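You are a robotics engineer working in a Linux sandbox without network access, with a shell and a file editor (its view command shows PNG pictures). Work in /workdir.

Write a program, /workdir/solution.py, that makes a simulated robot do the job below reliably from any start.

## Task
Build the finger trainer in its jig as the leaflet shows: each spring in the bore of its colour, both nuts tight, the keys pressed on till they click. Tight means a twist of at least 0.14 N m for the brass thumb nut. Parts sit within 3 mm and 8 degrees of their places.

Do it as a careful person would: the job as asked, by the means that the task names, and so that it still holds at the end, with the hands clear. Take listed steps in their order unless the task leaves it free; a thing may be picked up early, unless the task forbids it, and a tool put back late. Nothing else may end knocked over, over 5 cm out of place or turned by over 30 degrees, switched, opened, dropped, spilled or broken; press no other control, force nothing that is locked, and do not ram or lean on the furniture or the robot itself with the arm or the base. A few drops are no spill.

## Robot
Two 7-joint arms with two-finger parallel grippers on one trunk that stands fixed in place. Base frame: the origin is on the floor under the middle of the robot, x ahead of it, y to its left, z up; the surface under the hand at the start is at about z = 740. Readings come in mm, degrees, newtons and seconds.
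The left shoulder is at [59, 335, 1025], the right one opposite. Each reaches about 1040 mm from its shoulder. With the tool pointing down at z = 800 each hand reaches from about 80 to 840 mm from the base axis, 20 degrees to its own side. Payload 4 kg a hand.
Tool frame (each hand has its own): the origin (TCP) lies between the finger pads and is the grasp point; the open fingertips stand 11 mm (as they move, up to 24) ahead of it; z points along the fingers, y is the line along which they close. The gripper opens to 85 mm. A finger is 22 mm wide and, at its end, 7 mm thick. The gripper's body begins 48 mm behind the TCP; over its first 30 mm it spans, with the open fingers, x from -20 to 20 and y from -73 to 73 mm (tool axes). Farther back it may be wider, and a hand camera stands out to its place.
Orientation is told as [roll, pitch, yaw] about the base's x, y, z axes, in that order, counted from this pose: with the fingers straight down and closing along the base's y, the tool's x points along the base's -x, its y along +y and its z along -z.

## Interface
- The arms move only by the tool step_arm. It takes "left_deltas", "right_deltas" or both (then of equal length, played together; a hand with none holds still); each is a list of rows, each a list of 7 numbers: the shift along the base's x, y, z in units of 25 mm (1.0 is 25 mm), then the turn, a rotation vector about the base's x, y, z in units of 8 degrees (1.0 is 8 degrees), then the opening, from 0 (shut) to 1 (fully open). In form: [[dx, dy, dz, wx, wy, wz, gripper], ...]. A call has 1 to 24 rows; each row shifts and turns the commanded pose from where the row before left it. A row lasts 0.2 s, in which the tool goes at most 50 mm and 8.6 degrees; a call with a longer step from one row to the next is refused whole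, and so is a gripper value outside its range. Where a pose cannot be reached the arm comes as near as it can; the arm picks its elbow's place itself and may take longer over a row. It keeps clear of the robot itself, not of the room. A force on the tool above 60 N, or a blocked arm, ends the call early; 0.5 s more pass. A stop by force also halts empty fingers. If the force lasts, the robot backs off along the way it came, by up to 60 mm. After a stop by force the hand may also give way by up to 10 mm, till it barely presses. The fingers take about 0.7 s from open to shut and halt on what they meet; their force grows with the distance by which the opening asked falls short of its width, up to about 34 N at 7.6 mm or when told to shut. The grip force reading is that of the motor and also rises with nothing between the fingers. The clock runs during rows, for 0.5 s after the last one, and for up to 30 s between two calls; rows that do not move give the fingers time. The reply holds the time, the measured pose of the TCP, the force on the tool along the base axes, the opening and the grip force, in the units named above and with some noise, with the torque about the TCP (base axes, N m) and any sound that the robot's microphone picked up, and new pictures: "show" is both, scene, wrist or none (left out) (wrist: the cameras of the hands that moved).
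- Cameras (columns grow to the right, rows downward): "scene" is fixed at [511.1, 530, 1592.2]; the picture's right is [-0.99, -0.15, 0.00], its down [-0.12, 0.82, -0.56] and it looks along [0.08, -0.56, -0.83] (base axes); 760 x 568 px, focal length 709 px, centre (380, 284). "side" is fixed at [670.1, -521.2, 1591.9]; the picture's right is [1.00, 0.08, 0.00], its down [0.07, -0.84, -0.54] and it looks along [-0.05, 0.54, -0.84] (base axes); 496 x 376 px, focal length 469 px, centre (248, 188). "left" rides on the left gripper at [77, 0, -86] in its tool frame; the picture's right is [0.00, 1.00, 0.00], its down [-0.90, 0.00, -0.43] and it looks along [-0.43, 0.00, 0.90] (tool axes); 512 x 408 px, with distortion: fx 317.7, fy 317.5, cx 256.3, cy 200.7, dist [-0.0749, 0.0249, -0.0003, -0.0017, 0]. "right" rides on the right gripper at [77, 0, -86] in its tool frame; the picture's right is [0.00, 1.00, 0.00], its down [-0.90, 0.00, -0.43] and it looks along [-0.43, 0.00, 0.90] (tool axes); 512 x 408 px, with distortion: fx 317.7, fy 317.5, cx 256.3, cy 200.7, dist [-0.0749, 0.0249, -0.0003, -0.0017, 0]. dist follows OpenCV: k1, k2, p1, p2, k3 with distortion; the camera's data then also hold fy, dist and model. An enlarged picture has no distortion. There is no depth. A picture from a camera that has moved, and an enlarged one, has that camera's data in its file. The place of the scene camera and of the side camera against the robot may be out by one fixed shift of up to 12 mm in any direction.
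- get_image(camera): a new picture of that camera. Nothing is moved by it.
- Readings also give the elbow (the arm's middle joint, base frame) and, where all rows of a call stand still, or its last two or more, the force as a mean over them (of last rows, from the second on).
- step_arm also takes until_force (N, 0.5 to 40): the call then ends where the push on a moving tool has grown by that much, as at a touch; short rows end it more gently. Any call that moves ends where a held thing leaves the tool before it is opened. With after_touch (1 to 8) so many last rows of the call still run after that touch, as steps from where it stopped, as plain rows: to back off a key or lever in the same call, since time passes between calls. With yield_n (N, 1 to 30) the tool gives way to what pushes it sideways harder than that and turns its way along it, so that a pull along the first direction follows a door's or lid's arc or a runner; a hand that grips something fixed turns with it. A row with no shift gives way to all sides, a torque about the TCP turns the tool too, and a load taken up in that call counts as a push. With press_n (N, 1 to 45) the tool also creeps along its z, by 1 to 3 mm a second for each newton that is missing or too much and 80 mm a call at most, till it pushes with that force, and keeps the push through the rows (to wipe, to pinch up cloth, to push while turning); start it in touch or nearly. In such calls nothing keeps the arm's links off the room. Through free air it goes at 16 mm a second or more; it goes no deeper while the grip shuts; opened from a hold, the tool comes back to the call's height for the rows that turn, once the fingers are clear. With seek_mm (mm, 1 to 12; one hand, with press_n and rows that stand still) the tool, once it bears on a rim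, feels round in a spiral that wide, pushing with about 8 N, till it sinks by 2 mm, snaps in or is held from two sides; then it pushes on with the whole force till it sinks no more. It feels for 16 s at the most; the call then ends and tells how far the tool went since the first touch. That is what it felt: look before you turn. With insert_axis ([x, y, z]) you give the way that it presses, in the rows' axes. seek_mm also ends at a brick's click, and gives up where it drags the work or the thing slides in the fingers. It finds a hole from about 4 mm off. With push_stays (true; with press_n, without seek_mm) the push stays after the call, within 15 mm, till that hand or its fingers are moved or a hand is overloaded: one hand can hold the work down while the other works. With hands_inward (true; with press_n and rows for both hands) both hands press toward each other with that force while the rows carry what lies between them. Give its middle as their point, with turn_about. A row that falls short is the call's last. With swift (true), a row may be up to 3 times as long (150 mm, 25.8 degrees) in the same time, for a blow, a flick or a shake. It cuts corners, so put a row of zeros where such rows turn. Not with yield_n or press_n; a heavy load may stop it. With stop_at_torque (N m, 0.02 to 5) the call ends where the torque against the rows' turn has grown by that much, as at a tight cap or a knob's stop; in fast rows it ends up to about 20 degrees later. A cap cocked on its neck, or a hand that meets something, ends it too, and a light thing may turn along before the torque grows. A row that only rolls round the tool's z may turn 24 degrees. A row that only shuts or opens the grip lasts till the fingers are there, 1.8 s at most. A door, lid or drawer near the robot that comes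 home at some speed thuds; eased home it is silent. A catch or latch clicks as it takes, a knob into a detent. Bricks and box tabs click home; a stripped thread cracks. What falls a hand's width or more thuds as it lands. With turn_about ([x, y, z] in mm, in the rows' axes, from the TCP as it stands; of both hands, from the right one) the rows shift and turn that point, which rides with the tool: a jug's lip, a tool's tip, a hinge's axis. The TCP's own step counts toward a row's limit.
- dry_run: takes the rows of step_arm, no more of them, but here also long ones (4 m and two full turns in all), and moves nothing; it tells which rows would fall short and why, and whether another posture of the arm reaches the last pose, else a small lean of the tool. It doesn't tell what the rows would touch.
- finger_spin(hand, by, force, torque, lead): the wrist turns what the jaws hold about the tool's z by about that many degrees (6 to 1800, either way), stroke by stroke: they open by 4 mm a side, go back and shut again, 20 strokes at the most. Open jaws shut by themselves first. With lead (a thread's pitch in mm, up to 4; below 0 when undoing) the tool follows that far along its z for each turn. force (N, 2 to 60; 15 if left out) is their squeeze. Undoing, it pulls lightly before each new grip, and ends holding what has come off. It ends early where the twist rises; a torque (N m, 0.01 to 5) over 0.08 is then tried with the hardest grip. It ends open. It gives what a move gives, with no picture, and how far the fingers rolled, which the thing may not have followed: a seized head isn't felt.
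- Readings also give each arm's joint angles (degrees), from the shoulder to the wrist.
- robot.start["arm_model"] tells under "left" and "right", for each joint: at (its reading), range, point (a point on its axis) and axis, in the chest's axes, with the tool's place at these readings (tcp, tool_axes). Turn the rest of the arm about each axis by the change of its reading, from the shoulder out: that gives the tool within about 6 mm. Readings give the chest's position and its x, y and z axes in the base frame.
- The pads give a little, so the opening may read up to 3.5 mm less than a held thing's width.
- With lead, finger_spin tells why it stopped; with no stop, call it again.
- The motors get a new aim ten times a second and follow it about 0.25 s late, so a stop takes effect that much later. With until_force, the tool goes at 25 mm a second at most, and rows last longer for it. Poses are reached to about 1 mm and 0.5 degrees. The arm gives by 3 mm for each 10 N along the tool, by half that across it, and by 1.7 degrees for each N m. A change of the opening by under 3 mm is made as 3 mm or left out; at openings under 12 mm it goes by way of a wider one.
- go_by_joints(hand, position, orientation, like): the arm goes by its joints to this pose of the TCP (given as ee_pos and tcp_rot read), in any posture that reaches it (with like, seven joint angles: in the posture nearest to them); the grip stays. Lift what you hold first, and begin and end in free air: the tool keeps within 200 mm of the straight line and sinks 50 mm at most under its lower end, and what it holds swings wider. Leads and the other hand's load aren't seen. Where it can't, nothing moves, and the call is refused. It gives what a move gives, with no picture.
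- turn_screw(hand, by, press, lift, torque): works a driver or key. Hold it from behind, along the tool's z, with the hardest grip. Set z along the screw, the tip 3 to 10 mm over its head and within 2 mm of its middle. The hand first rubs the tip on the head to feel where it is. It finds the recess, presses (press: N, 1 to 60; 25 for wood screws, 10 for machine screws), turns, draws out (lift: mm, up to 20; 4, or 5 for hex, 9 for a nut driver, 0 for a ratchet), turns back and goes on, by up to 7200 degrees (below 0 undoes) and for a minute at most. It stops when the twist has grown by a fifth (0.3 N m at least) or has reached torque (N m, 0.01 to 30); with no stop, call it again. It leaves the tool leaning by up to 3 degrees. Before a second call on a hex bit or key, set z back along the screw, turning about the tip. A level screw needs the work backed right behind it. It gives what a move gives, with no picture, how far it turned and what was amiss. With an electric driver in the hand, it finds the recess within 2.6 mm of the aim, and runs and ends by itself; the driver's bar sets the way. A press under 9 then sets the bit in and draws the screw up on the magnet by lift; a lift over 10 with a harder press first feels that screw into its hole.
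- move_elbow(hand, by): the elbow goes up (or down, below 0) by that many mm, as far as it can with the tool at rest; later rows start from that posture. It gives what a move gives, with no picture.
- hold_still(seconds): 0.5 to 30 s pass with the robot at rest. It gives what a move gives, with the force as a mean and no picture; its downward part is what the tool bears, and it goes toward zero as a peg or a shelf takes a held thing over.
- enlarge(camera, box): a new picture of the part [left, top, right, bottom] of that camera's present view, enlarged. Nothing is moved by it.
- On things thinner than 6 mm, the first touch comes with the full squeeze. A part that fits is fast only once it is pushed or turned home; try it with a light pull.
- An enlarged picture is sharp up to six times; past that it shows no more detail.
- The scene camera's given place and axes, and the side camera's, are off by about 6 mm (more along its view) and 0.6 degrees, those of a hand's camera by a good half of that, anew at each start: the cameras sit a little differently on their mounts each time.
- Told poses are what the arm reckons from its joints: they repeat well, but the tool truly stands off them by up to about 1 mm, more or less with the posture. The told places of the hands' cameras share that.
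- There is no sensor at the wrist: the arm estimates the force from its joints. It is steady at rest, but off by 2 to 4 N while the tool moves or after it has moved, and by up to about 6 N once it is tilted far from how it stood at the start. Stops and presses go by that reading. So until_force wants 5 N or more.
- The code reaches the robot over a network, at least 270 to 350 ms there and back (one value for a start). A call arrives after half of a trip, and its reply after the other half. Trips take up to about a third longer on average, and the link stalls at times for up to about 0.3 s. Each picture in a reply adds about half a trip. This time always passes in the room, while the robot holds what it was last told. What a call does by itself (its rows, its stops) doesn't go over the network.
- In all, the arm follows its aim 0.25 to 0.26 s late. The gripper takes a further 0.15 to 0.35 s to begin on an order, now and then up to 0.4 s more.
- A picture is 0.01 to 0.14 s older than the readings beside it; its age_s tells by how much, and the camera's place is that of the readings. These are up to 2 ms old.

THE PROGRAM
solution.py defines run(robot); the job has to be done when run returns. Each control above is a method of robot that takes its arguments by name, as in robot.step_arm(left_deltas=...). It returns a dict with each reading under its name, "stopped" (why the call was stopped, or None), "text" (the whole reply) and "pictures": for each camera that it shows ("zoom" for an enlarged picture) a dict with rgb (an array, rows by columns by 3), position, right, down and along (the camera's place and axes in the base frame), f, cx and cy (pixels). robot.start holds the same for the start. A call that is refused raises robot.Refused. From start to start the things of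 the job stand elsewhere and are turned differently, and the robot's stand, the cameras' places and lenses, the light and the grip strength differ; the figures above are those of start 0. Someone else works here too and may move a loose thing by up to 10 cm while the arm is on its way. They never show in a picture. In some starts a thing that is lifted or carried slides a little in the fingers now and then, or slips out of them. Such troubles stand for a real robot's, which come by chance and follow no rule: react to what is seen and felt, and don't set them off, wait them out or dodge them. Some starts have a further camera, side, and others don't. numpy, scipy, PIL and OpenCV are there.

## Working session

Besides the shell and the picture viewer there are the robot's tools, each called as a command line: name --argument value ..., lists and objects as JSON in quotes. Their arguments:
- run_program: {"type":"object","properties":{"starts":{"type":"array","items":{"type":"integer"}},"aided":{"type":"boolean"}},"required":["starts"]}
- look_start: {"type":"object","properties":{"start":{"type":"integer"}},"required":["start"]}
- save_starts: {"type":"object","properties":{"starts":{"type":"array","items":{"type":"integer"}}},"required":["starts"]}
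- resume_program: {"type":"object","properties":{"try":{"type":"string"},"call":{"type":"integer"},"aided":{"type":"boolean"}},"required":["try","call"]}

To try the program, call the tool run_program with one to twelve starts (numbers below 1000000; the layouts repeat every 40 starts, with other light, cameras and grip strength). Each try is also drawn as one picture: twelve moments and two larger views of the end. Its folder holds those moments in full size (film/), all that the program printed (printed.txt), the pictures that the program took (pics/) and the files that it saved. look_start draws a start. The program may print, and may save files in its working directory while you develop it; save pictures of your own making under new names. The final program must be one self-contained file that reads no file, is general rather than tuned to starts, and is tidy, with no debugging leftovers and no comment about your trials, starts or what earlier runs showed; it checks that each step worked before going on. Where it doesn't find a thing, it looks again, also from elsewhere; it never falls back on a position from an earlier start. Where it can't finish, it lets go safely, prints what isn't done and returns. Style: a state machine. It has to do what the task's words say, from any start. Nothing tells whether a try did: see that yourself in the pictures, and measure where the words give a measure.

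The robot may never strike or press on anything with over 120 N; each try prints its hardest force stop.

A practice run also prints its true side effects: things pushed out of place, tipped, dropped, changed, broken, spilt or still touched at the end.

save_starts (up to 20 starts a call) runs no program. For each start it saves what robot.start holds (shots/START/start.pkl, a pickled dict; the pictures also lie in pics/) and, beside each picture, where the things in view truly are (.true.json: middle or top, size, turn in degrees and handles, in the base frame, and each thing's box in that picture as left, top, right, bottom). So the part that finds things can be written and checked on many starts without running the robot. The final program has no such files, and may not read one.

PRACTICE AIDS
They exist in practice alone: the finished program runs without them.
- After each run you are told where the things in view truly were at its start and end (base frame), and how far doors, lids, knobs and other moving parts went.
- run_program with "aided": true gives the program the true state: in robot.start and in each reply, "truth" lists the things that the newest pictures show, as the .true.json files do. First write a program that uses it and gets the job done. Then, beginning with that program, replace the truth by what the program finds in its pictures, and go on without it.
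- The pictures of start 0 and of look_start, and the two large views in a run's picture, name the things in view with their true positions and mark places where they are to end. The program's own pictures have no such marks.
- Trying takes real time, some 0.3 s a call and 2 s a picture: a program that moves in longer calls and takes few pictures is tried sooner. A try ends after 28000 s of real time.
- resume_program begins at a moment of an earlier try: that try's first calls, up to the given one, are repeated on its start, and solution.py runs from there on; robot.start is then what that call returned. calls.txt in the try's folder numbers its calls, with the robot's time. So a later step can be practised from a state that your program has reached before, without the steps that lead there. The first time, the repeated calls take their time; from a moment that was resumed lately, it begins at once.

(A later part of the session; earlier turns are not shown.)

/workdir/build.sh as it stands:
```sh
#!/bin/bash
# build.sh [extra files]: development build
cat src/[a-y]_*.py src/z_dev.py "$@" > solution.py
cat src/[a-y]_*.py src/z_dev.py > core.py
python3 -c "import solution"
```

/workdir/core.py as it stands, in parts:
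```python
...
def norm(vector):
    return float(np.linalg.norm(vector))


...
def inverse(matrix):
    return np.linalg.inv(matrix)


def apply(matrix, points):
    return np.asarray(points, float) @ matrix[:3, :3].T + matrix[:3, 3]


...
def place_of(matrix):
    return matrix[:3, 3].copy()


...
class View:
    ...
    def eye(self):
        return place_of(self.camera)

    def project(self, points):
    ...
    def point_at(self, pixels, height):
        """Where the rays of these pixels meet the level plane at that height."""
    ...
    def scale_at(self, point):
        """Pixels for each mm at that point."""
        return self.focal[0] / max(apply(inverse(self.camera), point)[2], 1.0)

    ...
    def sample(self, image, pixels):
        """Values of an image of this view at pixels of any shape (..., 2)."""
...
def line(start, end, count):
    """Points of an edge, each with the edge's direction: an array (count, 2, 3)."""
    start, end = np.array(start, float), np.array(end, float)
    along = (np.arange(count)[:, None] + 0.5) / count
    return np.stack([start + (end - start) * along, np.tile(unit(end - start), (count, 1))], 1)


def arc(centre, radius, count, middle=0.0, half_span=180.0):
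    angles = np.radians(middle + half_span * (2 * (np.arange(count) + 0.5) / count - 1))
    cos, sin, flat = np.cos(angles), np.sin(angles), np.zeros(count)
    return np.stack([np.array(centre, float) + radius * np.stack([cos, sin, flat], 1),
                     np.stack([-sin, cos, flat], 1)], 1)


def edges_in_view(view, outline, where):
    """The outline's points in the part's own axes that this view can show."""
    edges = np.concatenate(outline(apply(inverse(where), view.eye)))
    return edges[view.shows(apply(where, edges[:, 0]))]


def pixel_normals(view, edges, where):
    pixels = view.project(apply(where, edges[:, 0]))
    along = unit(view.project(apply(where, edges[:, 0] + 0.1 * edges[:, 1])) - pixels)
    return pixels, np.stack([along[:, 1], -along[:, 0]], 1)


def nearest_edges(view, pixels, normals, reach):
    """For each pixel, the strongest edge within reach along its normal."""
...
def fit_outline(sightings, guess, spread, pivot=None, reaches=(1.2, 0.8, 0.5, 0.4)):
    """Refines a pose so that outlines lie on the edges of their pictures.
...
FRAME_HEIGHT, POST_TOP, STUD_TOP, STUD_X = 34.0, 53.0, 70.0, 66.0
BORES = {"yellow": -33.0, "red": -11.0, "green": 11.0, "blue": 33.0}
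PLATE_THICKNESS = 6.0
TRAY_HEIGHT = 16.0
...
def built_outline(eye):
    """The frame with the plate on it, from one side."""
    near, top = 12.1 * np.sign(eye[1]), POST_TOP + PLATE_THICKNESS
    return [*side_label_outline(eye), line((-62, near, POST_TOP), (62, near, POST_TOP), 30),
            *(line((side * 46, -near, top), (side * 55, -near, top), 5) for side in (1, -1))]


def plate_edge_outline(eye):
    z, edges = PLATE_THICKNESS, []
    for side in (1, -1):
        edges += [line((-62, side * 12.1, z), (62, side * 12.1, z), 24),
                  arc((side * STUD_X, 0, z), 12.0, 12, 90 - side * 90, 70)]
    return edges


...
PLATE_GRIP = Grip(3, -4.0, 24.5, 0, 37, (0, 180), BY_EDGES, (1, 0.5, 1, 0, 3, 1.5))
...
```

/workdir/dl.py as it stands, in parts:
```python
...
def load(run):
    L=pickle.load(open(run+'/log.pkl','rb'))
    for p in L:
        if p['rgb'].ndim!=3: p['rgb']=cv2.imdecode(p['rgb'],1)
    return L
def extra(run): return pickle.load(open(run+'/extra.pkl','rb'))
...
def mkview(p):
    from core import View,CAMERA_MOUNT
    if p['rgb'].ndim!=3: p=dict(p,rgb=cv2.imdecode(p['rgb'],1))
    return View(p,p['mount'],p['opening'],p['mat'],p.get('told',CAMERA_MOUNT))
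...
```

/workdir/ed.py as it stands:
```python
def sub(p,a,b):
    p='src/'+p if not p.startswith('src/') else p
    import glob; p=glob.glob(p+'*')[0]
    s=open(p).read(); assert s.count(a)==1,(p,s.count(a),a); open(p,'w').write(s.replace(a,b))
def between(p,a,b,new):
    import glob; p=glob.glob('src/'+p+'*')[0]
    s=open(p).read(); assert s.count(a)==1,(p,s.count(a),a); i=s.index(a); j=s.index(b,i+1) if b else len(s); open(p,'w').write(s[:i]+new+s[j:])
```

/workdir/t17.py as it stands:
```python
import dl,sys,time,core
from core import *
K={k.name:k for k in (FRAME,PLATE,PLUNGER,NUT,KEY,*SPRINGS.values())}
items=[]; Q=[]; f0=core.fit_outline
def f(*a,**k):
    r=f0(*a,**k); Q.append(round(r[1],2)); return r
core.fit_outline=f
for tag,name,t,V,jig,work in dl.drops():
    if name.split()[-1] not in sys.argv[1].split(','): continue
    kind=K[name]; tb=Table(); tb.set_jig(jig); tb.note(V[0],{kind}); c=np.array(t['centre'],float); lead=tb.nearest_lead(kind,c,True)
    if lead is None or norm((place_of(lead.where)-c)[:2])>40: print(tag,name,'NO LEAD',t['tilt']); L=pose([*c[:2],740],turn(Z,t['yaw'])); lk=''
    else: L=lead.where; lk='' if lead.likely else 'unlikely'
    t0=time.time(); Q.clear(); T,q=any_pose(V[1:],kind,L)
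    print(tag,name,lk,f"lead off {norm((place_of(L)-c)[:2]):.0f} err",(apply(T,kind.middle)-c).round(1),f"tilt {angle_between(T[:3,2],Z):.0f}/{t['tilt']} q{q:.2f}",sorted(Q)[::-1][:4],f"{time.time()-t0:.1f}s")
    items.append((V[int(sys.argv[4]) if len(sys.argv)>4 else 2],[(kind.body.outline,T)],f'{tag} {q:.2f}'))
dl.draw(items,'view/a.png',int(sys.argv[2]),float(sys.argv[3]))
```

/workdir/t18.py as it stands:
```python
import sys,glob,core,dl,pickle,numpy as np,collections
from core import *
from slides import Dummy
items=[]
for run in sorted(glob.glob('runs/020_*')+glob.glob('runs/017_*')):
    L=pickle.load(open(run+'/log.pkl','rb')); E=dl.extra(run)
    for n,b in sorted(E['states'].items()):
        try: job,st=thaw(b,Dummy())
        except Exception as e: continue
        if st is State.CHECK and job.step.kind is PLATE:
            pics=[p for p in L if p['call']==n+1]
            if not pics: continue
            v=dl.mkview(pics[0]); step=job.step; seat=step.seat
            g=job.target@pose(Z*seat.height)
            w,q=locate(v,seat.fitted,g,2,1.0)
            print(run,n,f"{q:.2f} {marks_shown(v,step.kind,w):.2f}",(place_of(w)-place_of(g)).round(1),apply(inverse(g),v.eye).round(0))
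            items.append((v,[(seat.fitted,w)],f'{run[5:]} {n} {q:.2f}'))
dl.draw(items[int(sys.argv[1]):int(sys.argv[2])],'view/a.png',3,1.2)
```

View /workdir/view/a.png

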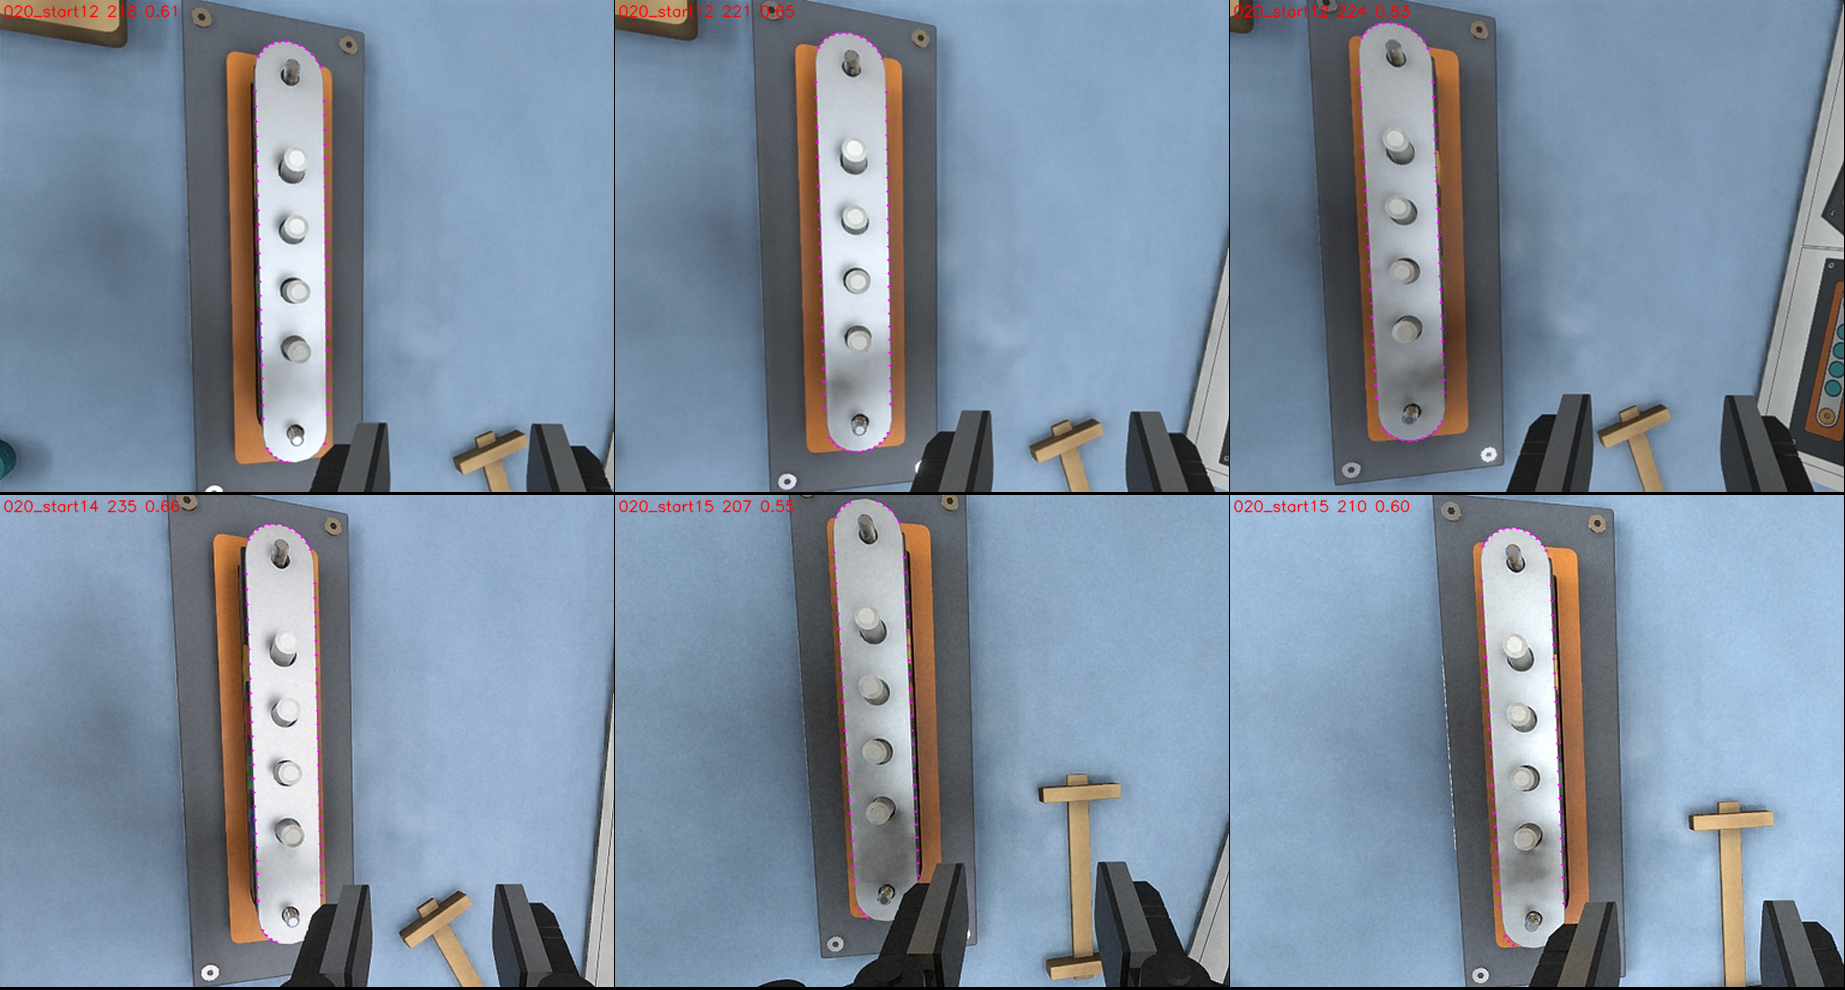

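```bash
cd /workdir && python3 - <<'E'
from ed import *
between('d','def plate_edge_outline(eye):','def plate_outline','''def plate_edge_outline(eye):
    """The plate's rim, which shows by its lower edge where it faces the eye."""
    edges = np.concatenate([edge for side in (1, -1) for edge in (
        line((side * 62, side * 12.1, 0), (-side * 62, side * 12.1, 0), 24),
        arc((side * STUD_X, 0, 0), 12.0, 12, 90 - side * 90, 70))])
    edges[(np.cross(edges[:, 1], Z) * (eye - edges[:, 0])).sum(1) < 0, 0, 2] = PLATE_THICKNESS
    return [edges]


''')
E
./build.sh; python3 t18.py 4 10
cat > t19.py <<'E'
import sys,glob,core,dl,pickle,numpy as np
from core import *
for run in sorted(glob.glob('runs/020_*')+glob.glob('runs/01[789]_*')):
    L=pickle.load(open(run+'/log.pkl','rb')); E=dl.extra(run); out=[]; seen=set()
    for k,(i,o,T,q) in list(enumerate(E['fits']))[::-1]:
        if o==sys.argv[1] and i is not None and (i not in seen) and q>.45:
            seen.add(i); v=dl.mkview(L[i]); aim=L[i]['tag'].startswith('aim')
            T2,q2=fit_outline([(v,getattr(core,o))],T,PLATE_GRIP.play if aim else [2,2,.3,0,0,2])
            out.append(f"{L[i]['tag'][:3]} {q:.2f}>{q2:.2f} d{norm(place_of(T2)-place_of(T)):.1f}")
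    print(run[5:],' | '.join(out[::-1]))
E
python3 t19.py plate_outline
```

```text
runs/017_start2 219 0.64 1.00 [ 0.3  0.4 -0. ] [ -15. -109.  196.]
runs/017_start3 226 0.65 1.00 [0.5 0.7 0. ] [ 58. -51. 215.]
runs/017_start7 213 0.62 1.00 [ 0.3  0.4 -0. ] [  8. -48. 209.]
runs/020_start12 215 0.62 1.00 [-0.1 -0.4 -0.1] [ 11. -17. 193.]
runs/020_start12 218 0.61 1.00 [-0.1 -0.2 -0.2] [ 11. -17. 214.]
runs/020_start12 221 0.65 1.00 [-0.5  0.  -0.3] [ 11.  -1. 214.]
runs/020_start12 224 0.64 0.90 [-0.4 -0.  -0.3] [ 11.  18. 214.]
runs/020_start14 235 0.62 1.00 [ 1.  -0.4  0.1] [ 10. -21. 203.]
runs/020_start15 207 0.55 0.80 [ 0.3 -0.3 -0. ] [ 12.  17. 200.]
runs/020_start15 210 0.59 1.00 [-0.  -0.3 -0. ] [ 12.  17. 221.]
runs/020_start15 213 0.53 1.00 [-1.1 -0.5 -0. ] [ 12. -98. 220.]
runs/020_start16 225 0.61 0.80 [ 0.7  0.2 -0. ] [ 10.  21. 202.]
runs/020_start17 214 0.55 1.00 [-0.8  0.2 -0.2] [ 10. -83. 206.]
runs/020_start21 222 0.60 0.60 [ 1.  -0.4 -0. ] [  9.  23. 203.]
runs/020_start21 225 0.57 0.70 [ 1.1 -0.2 -0. ] [  9.  23. 224.]
runs/020_start21 228 0.56 1.00 [-0.2 -0.4 -0. ] [ 10. -93. 223.]
017_start2 fin 0.97>0.89 d0.1 | pic 0.96>0.79 d0.2 | aim 0.83>0.83 d0.1 | aim 0.72>0.76 d0.1
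017_start3 fin 1.00>0.84 d0.0 | pic 0.99>0.99 d0.0 | aim 0.74>0.79 d0.0
017_start5 
017_start6 
017_start7 fin 0.99>0.83 d0.1 | pic 0.93>0.93 d0.0 | aim 0.70>0.73 d0.1
017_start8 
018_start10 fin 0.47>0.34 d0.4 | pic 0.95>0.86 d0.0
018_start11 fin 0.46>0.32 d0.2 | pic 0.97>0.82 d0.0 | aim 0.82>0.74 d0.2
018_start13 
018_start14 
018_start18 fin 1.00>0.82 d0.1 | pic 0.93>0.93 d0.0
018_start9 fin 0.48>0.36 d0.1 | pic 0.92>0.84 d0.1Traceback (most recent call last):
  File "/workdir/t19.py", line 4, in <module>
    L=pickle.load(open(run+'/log.pkl','rb')); E=dl.extra(run); out=[]; seen=set()
                  ~~~~^^^^^^^^^^^^^^^^^^^^^
FileNotFoundError: [Errno 2] No such file or directory: 'runs/019_start13/log.pkl'
```

```bash
cd /workdir && cp old/v1/d_shapes.py src/ && ./build.sh && cat > t20.py <<'E'
import sys,glob,core,dl,pickle,numpy as np
from core import *
rows=[]
for run,i in (('020_start12',71),('020_start14',80),('020_start15',71),('020_start17',70),('017_start3',None),('017_start7',None)):
    L=pickle.load(open('runs/'+run+'/log.pkl','rb')); E=dl.extra(run:='runs/'+run)
    i,o,T,q=[f for f in E['fits'] if f[1]=='plate_edge_outline'][0]; v=dl.mkview(L[i])
    xs=np.arange(-84,84,.1); ys=np.arange(-16,16,.1)
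    P=np.stack([*np.meshgrid(xs,ys),np.full((len(ys),len(xs)),6.)],-1)
    im=v.sample(v.rgb,v.project(apply(T,P)))[:,:,::-1].copy()
    e=edges_in_view(v,plate_edge_outline,T); px,n=pixel_normals(v,e,T); sc=v.scale_at(place_of(T)); f,g=nearest_edges(v,px,n,.4*sc)
    W=apply(inverse(T),v.point_at(f,T[2,3]+6))
    for p,w,ok in zip(e[:,0],W,g):
        cv2.circle(im,(int((p[0]+84)*10),int((p[1]+16)*10)),2,(255,0,255),-1)
        if ok: cv2.circle(im,(int((w[0]+84)*10),int((w[1]+16)*10)),2,(0,255,0),-1)
    print(run,q,sc,apply(inverse(T),v.eye))
    rows.append(im[30:-30])
cv2.imwrite('view/a.png',np.vstack(rows))
E
python3 t20.py
```

```text
runs/020_start12 0.578125 2.1397520669577057 [ 10.31 -16.98 193.2 ]
runs/020_start14 0.65625 2.1442416172910046 [ 10.01 -21.57 203.19]
runs/020_start15 0.55 2.152742524920601 [ 11.64  17.19 200.25]
runs/020_start17 0.6212121212121212 2.1684223767636093 [ 10.   -82.33 205.66]
runs/017_start3 0.9710144927536232 2.2393372920596715 [ 58.79 -51.82 214.58]
runs/017_start7 1.0 2.1738890287461046 [  8.55 -48.66 209.15]
```

View /workdir/view/a.png

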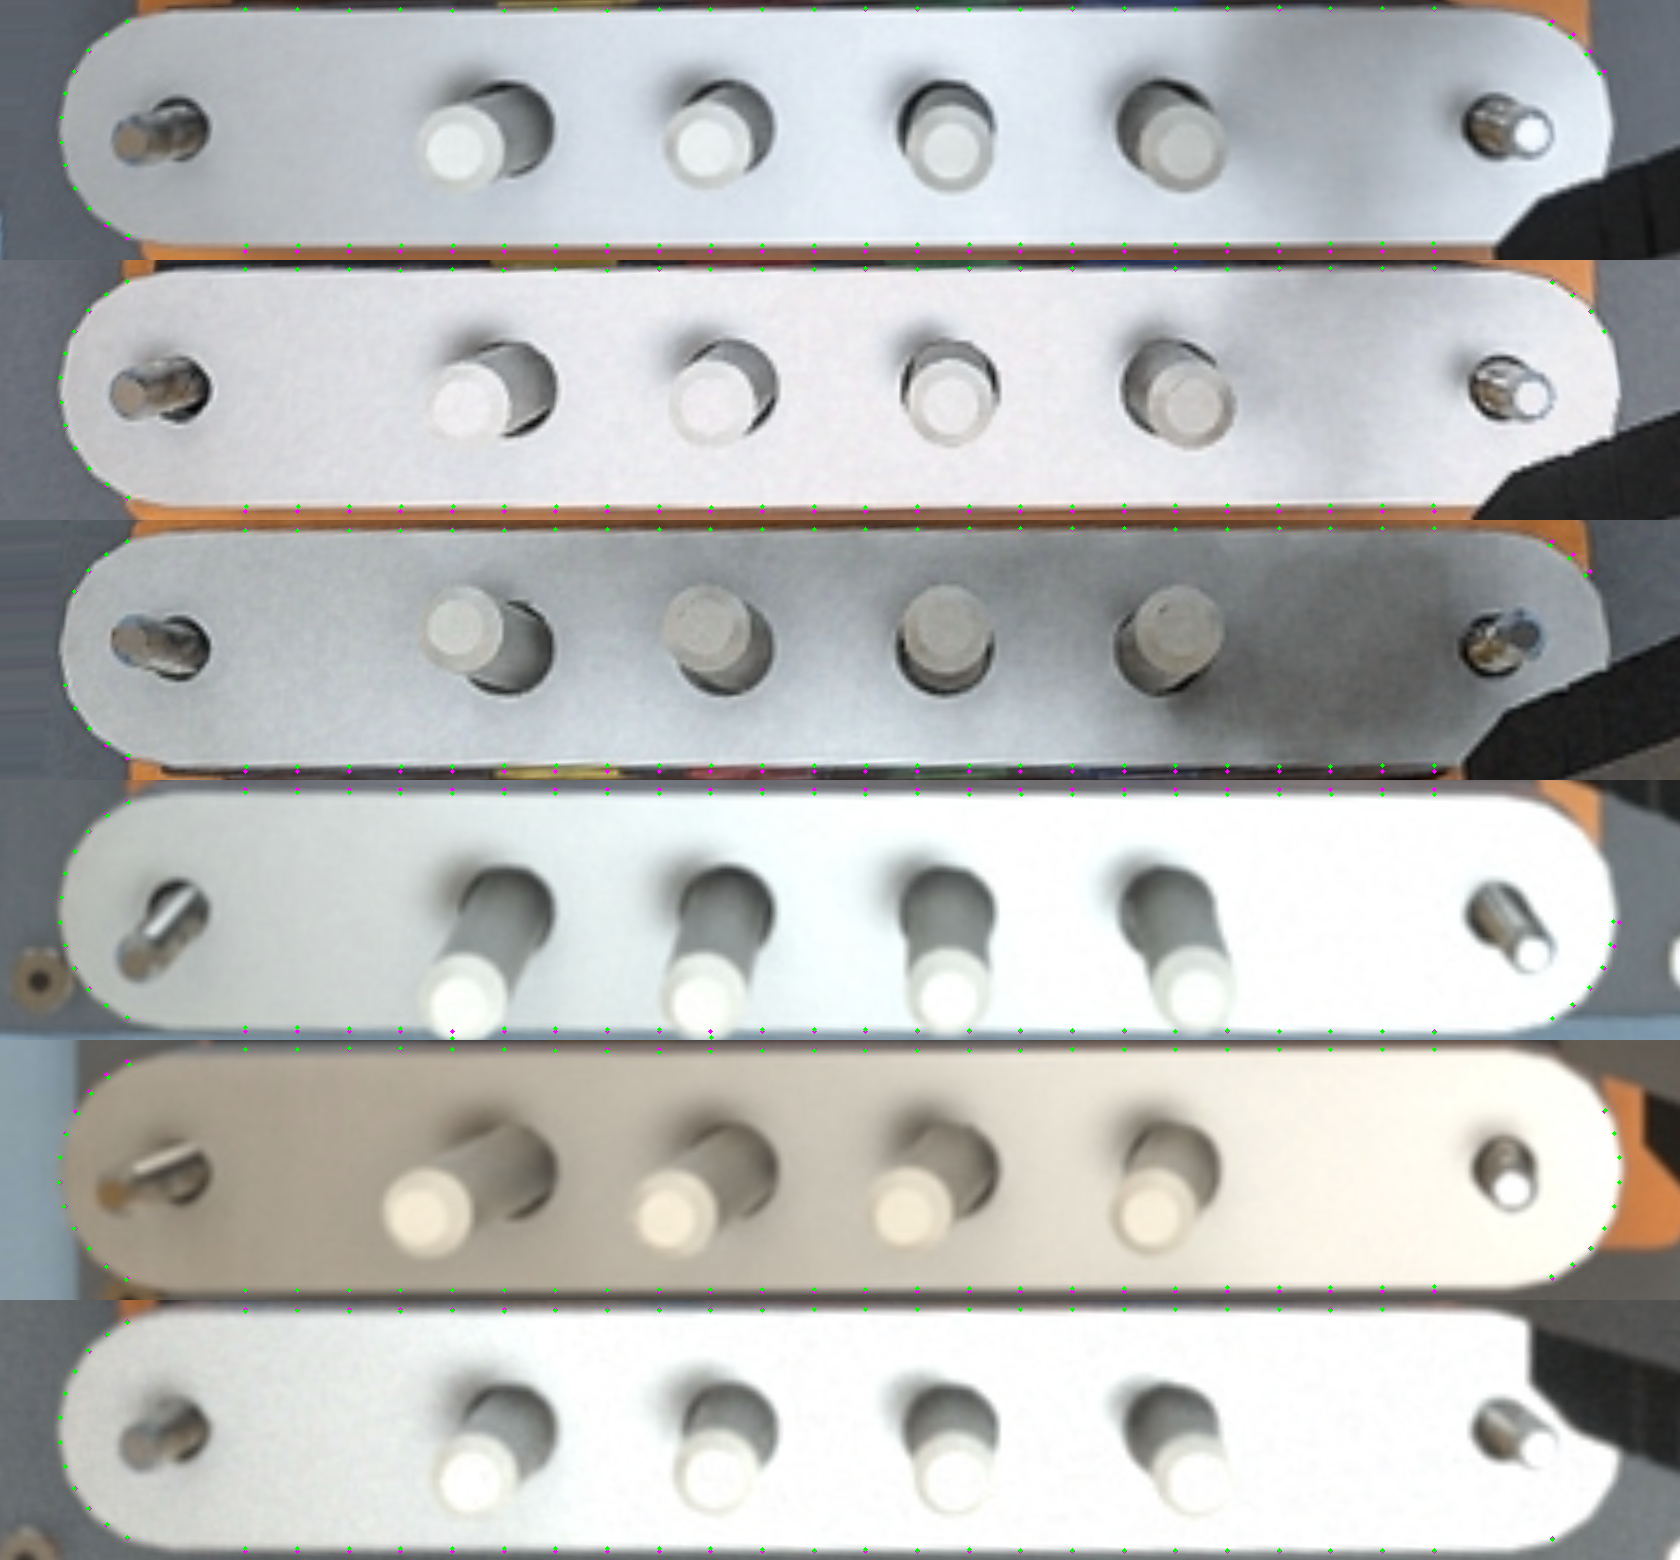

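```bash
cd /workdir && python3 - <<'E'
from ed import *
sub('d','''line((-62, side * 12.1, z), (62, side * 12.1, z), 24),
                  arc((side * STUD_X, 0, z), 12.0, 12, 90 - side * 90, 70)]''','''line((-62, side * PLATE_RADIUS, z), (62, side * PLATE_RADIUS, z), 24),
                  arc((side * STUD_X, 0, z), PLATE_RADIUS, 12, 90 - side * 90, 70)]''')
sub('d','PLATE_THICKNESS = 6.0','PLATE_THICKNESS, PLATE_RADIUS = 6.0, 11.88')
sub('d','near, top = 12.1 * np.sign(eye[1]), POST_TOP + PLATE_THICKNESS','near, top = PLATE_RADIUS * np.sign(eye[1]), POST_TOP + PLATE_THICKNESS')
E
./build.sh; python3 t18.py 4 10; sed -i 's/01\[789\]/01[78]/' t19.py; python3 t19.py plate_outline; python3 t19.py built_outline | grep mea
```

```text
runs/017_start2 219 0.95 1.00 [ 0.   0.2 -0.2] [ -15. -109.  196.]
runs/017_start3 226 0.99 1.00 [0.7 0.5 0.2] [ 58. -51. 215.]
runs/017_start7 213 1.00 1.00 [0.4 0.5 0.1] [  8. -48. 209.]
runs/020_start12 215 1.00 1.00 [-0.4 -0.1 -0.4] [ 11. -17. 193.]
runs/020_start12 218 1.00 1.00 [-0.4  0.1 -0.5] [ 11. -17. 214.]
runs/020_start12 221 1.00 1.00 [-0.3  0.2 -0.5] [ 11.  -1. 214.]
runs/020_start12 224 1.00 0.90 [-0.7  0.  -0.4] [ 11.  18. 214.]
runs/020_start14 235 1.00 1.00 [ 0.7 -0.2 -0.1] [ 10. -21. 203.]
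runs/020_start15 207 0.95 0.80 [-0.  -0.2 -0.2] [ 12.  17. 200.]
runs/020_start15 210 0.95 1.00 [-0.3 -0.1 -0.2] [ 12.  17. 221.]
runs/020_start15 213 0.92 1.00 [-0.7 -0.3 -0.1] [ 12. -98. 220.]
runs/020_start16 225 0.97 0.80 [ 0.5  0.3 -0.1] [ 10.  21. 202.]
runs/020_start17 214 0.97 1.00 [-0.4  0.4 -0.3] [ 10. -83. 206.]
runs/020_start21 222 0.97 0.60 [ 0.7 -0.2 -0.2] [  9.  23. 203.]
runs/020_start21 225 0.98 0.70 [ 0.8 -0.  -0.2] [  9.  23. 224.]
runs/020_start21 228 0.97 1.00 [ 0.2 -0.3 -0.1] [ 10. -93. 223.]
017_start2 fin 0.97>1.00 d0.3 | pic 0.96>1.00 d0.2 | aim 0.83>0.85 d0.3 | aim 0.72>0.83 d0.2
017_start3 fin 1.00>1.00 d0.3 | pic 0.99>1.00 d0.3 | aim 0.74>0.89 d0.2
017_start5 
017_start6 
017_start7 fin 0.99>1.00 d0.4 | pic 0.93>0.99 d0.2 | aim 0.70>0.79 d0.3
017_start8 
018_start10 fin 0.47>0.36 d0.1 | pic 0.95>0.99 d0.2
018_start11 fin 0.46>0.34 d0.1 | pic 0.97>1.00 d0.2 | aim 0.82>0.88 d0.1
018_start13 
018_start14 
018_start18 fin 1.00>1.00 d0.3 | pic 0.93>1.00 d0.2
018_start9 fin 0.48>0.35 d0.2 | pic 0.92>0.99 d0.2
020_start12 fin 0.50>0.39 d0.1 | pic 0.95>1.00 d0.0 | aim 0.75>0.87 d0.1
020_start14 fin 0.49>0.33 d0.1 | pic 0.94>1.00 d0.3 | aim 0.78>0.88 d0.2
020_start15 fin 0.52>0.41 d0.1 | pic 0.91>0.99 d0.0 | aim 0.83>0.94 d0.1
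020_start16 fin 0.50>0.35 d0.3 | pic 0.92>1.00 d0.2 | aim 0.71>0.82 d0.1
020_start17 fin 0.50>0.31 d0.3 | pic 0.89>1.00 d0.1 | aim 0.83>0.88 d0.1
020_start21 fin 0.52>0.39 d0.1 | pic 0.93>0.99 d0.2 | aim 0.80>0.88 d0.2
017_start2 mea 0.80>0.99 d0.3 | mea 0.79>1.00 d0.6 | mea 0.82>0.97 d0.4 | mea 0.80>0.96 d0.4 | mea 0.82>0.99 d0.2 | mea 0.82>0.96 d0.4
017_start3 mea 0.88>1.00 d0.2 | mea 0.94>1.00 d0.3 | mea 0.94>0.99 d0.3 | mea 0.93>0.99 d0.2 | mea 0.93>0.99 d0.3 | mea 0.93>0.99 d0.3
017_start7 mea 0.88>1.00 d0.2 | mea 0.88>1.00 d0.2 | mea 0.88>0.96 d0.2 | mea 0.88>0.96 d0.2 | mea 0.88>0.96 d0.2 | mea 0.88>0.97 d0.2
020_start12 mea 0.88>0.97 d0.2 | mea 0.88>0.95 d0.2 | mea 0.88>0.96 d0.2 | mea 0.88>0.95 d0.2 | mea 0.88>0.94 d0.2 | mea 0.88>0.96 d0.2
020_start16 mea 0.88>0.97 d0.2 | mea 0.88>0.97 d0.2 | mea 0.88>0.97 d0.2 | mea 0.88>0.96 d0.2 | mea 0.89>0.96 d0.2 | mea 0.88>0.96 d0.2
```

```bash
cd /workdir && python3 t17.py spring,plunger 5 0.75
```

```text
start10/26 blue spring  lead off 2 err [-0.8  0.1 -0.2] tilt 89/90 q0.50 [0.64, 0.6, 0.44, 0.42] 0.6s
start10/36 green spring  lead off 3 err [ 1.1 -0.2 -1.4] tilt 54/90 q0.29 [0.44, 0.43, 0.43, 0.42] 0.6s
start10/46 red spring  lead off 2 err [-0.4  0.5 -0.1] tilt 90/90 q0.45 [0.59, 0.58, 0.42, 0.4] 0.6s
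start10/56 yellow spring  lead off 2 err [-0.8 -0.  -0.5] tilt 91/90 q0.47 [0.62, 0.59, 0.46, 0.45] 0.6s
start10/66 plunger  lead off 1 err [-0.2  0.8  0.8] tilt 97/97 q0.62 [0.74, 0.44, 0.37, 0.34] 1.3s
start10/76 plunger unlikely lead off 20 err [-0.7  0.8  1. ] tilt 97/97 q0.66 [0.72, 0.37, 0.37, 0.35] 1.3s
start10/87 plunger NO LEAD 97
start10/87 plunger  lead off 0 err [-0.6  0.6  1.2] tilt 97/97 q0.68 [0.75, 0.39, 0.33, 0.33] 1.3s
start10/97 plunger  lead off 3 err [0.1 0.4 0. ] tilt 97/97 q0.77 [0.81, 0.45, 0.45, 0.38] 1.3s
start13/25 blue spring  lead off 3 err [ 1.1 -0.2 -4.1] tilt 45/90 q0.38 [0.51, 0.47, 0.45, 0.45] 0.6s
start18/26 blue spring NO LEAD 0
start18/26 blue spring  lead off 0 err [0.4 0.6 0.2] tilt 0/0 q0.77 [0.9, 0.88, 0.55, 0.53] 0.5s
start18/36 green spring  lead off 2 err [-0.3  1.  -0.7] tilt 78/90 q0.28 [0.45, 0.44, 0.43, 0.43] 0.6s
start18/46 red spring  lead off 1 err [-0.1  0.3 -0.1] tilt 0/0 q0.79 [0.91, 0.91] 0.4s
start18/56 yellow spring NO LEAD 90
start18/56 yellow spring  lead off 0 err [-0.4  0.8  1.2] tilt 96/90 q0.34 [0.51, 0.5, 0.41, 0.4] 0.6s
start18/66 plunger  lead off 3 err [-0.5  0.8  0.1] tilt 97/97 q0.79 [0.83, 0.46, 0.42, 0.41] 1.3s
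start18/76 plunger  lead off 1 err [-0.5  0.1  0.7] tilt 97/97 q0.81 [0.87, 0.51, 0.48, 0.42] 1.3s
start18/87 plunger  lead off 2 err [0.3 0.7 0.7] tilt 97/97 q0.78 [0.83, 0.49, 0.49, 0.45] 1.3s
start18/97 plunger  lead off 2 err [ 0.9  0.6 -1.3] tilt 64/69 q0.44 [0.51, 0.39, 0.37, 0.37] 1.3s
start9/53 plunger  lead off 3 err [0.7 0.4 0.5] tilt 97/97 q0.70 [0.77, 0.47, 0.39, 0.36] 1.3s
start9/63 plunger  lead off 3 err [0.8 0.2 0.7] tilt 97/97 q0.74 [0.79, 0.56, 0.46, 0.46] 1.3s
start9/75 plunger NO LEAD 97
start9/75 plunger  lead off 0 err [0.9 0.4 1.1] tilt 97/97 q0.75 [0.81, 0.38, 0.32, 0.32] 1.3s
start9/85 plunger  lead off 3 err [0.7 0.3 0.7] tilt 97/97 q0.71 [0.76, 0.37, 0.36, 0.35] 1.2s
```

View /workdir/view/a.png

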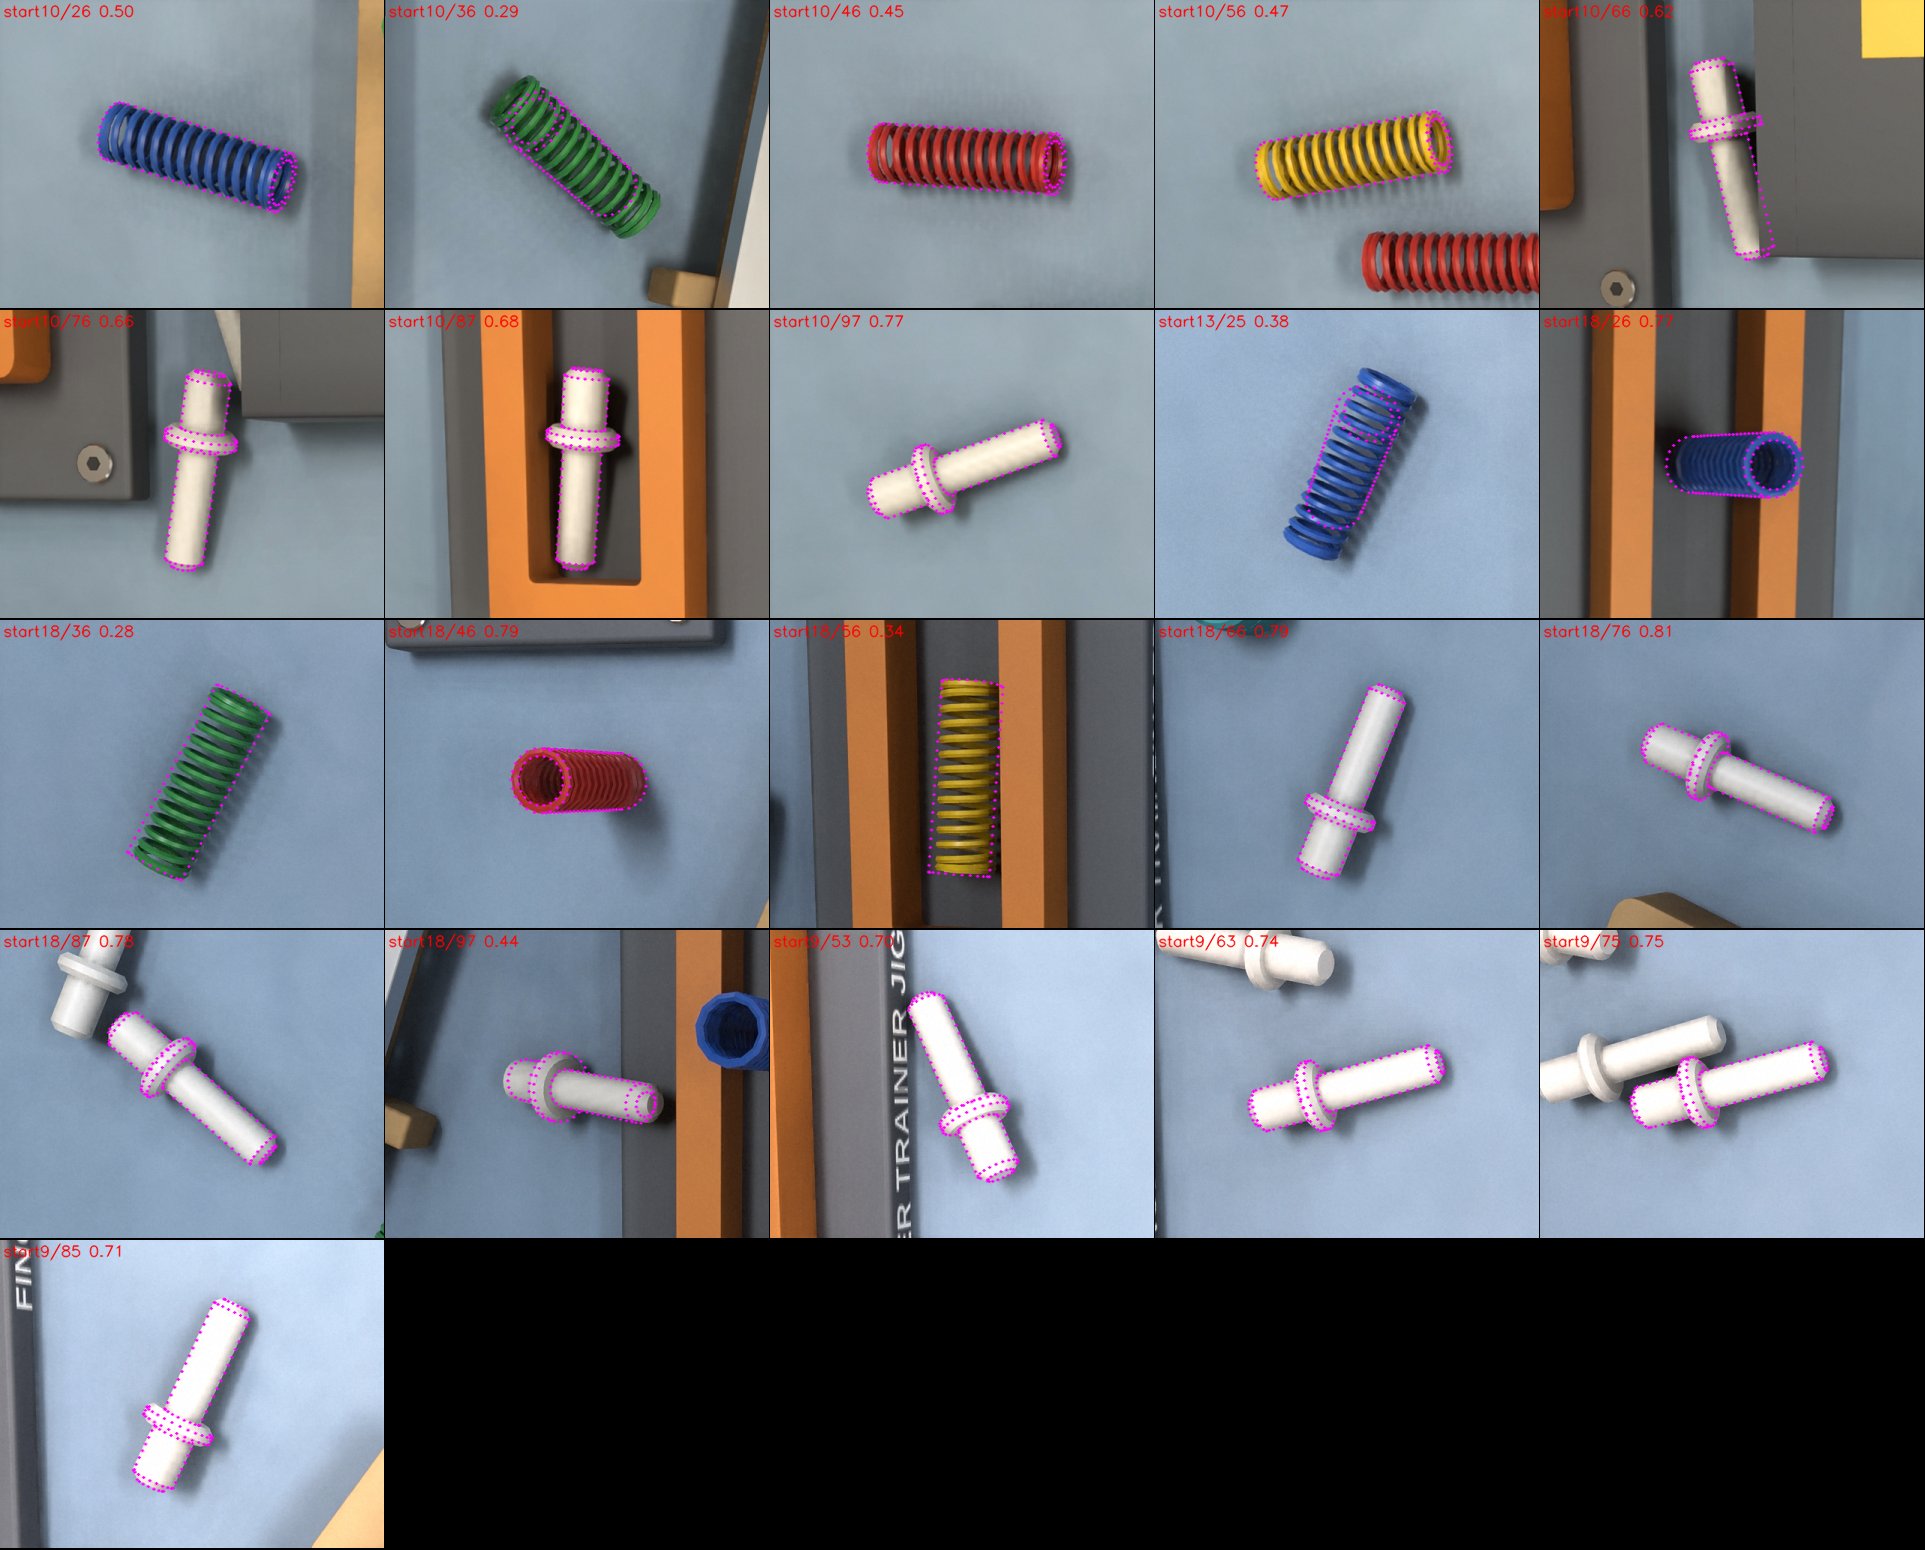

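```bash
cd /workdir && python3 t17.py frame,plate 4 0.9; cat runs/019_start14/trace.txt 2>/dev/null | head -40; ls runs/019_start14; head -c 5000 runs/019_start14/printed.txt
```

```text
start10/16 frame  lead off 15 err [-0.8  0.4  0.4] tilt 90/90 q0.69 [0.78, 0.48, 0.48, 0.39] 0.6s
start10/108 plate NO LEAD 46
start10/108 plate  lead off 0 err [ 1.8 -0.1 -2.1] tilt 53/46 q0.43 [0.53, 0.24, 0.2, 0.18] 0.2s
start13/15 frame  lead off 4 err [ 0.1  0.8 -0.2] tilt 73/73 q0.61 [0.68, 0.52, 0.28, 0.21] 0.6s
start18/16 frame  lead off 19 err [ 0.8  1.7 -2.3] tilt 91/90 q0.36 [0.5, 0.45, 0.36, 0.2] 0.5s
start18/107 plate  lead off 4 err [0.  0.2 0. ] tilt 12/14 q0.90 [1.0, 1.0, 0.3, 0.12] 0.3s
start9/99 plate  lead off 1 err [ 1.1 -0.1  0.8] tilt 9/9 q0.89 [0.99, 0.51, 0.18, 0.14] 0.2s
calls.txt
film
film.png
pics
printed.txt
solution.py
['stopped', 'text', 'taken', 'truth', 'pictures']
['stopped', 'text', '2.51 times; it has an f, cx and cy of its own', 'truth', 'pictures']
2.51 times; it has an f, cx and cy of its own
0 0 [-2.12  0.81 -1.19 -0.09  0.05  0.02] [0.01 0.01 0.05 0.  ]  [-15.7  35.7 -52.7  90.4  29.8  69.1 137.3]
90 -18 [ 0.16 -1.97 -0.2  -0.09  0.03 -0.05] [0.01 0.   0.05 0.  ]  [-20.5  29.5 -37.2  95.5  -0.2  56.3  77.6]
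180 -18 [ 2.89  0.79 -0.28 -0.02  0.   -0.03] [0.   0.01 0.   0.  ]  [ 17.5  16.   -3.4 109.8  11.3  37.9 -28.5]
270 -18 [ 0.03  3.55 -0.34 -0.04  0.02  0.  ] [0.   0.05 0.   0.  ]  [  39.8   31.3   20.2   86.4    6.8   70.6 -114.3]
90 -60 [-0.03 -1.65  2.03 -0.02 -0.01 -0.  ] [0.01 0.01 0.   0.01]  [-53.9  60.5 -66.4 100.6 170.9 -49.3 -80.4]
90 30 [ 0.19 -0.24 -2.08 -0.05 -0.03 -0.01] [0.   0.   0.01 0.  ]  [  61.5   43.8   53.1   82.8  174.9  -76.  -103.6]
90 -18 [ 0.24 -1.81 -0.39 -0.1  -0.01 -0.03] [0.01 0.   0.   0.  ]  [ 35.   28.7  45.3  97.9 139.1 -69.2 -65.3]
```

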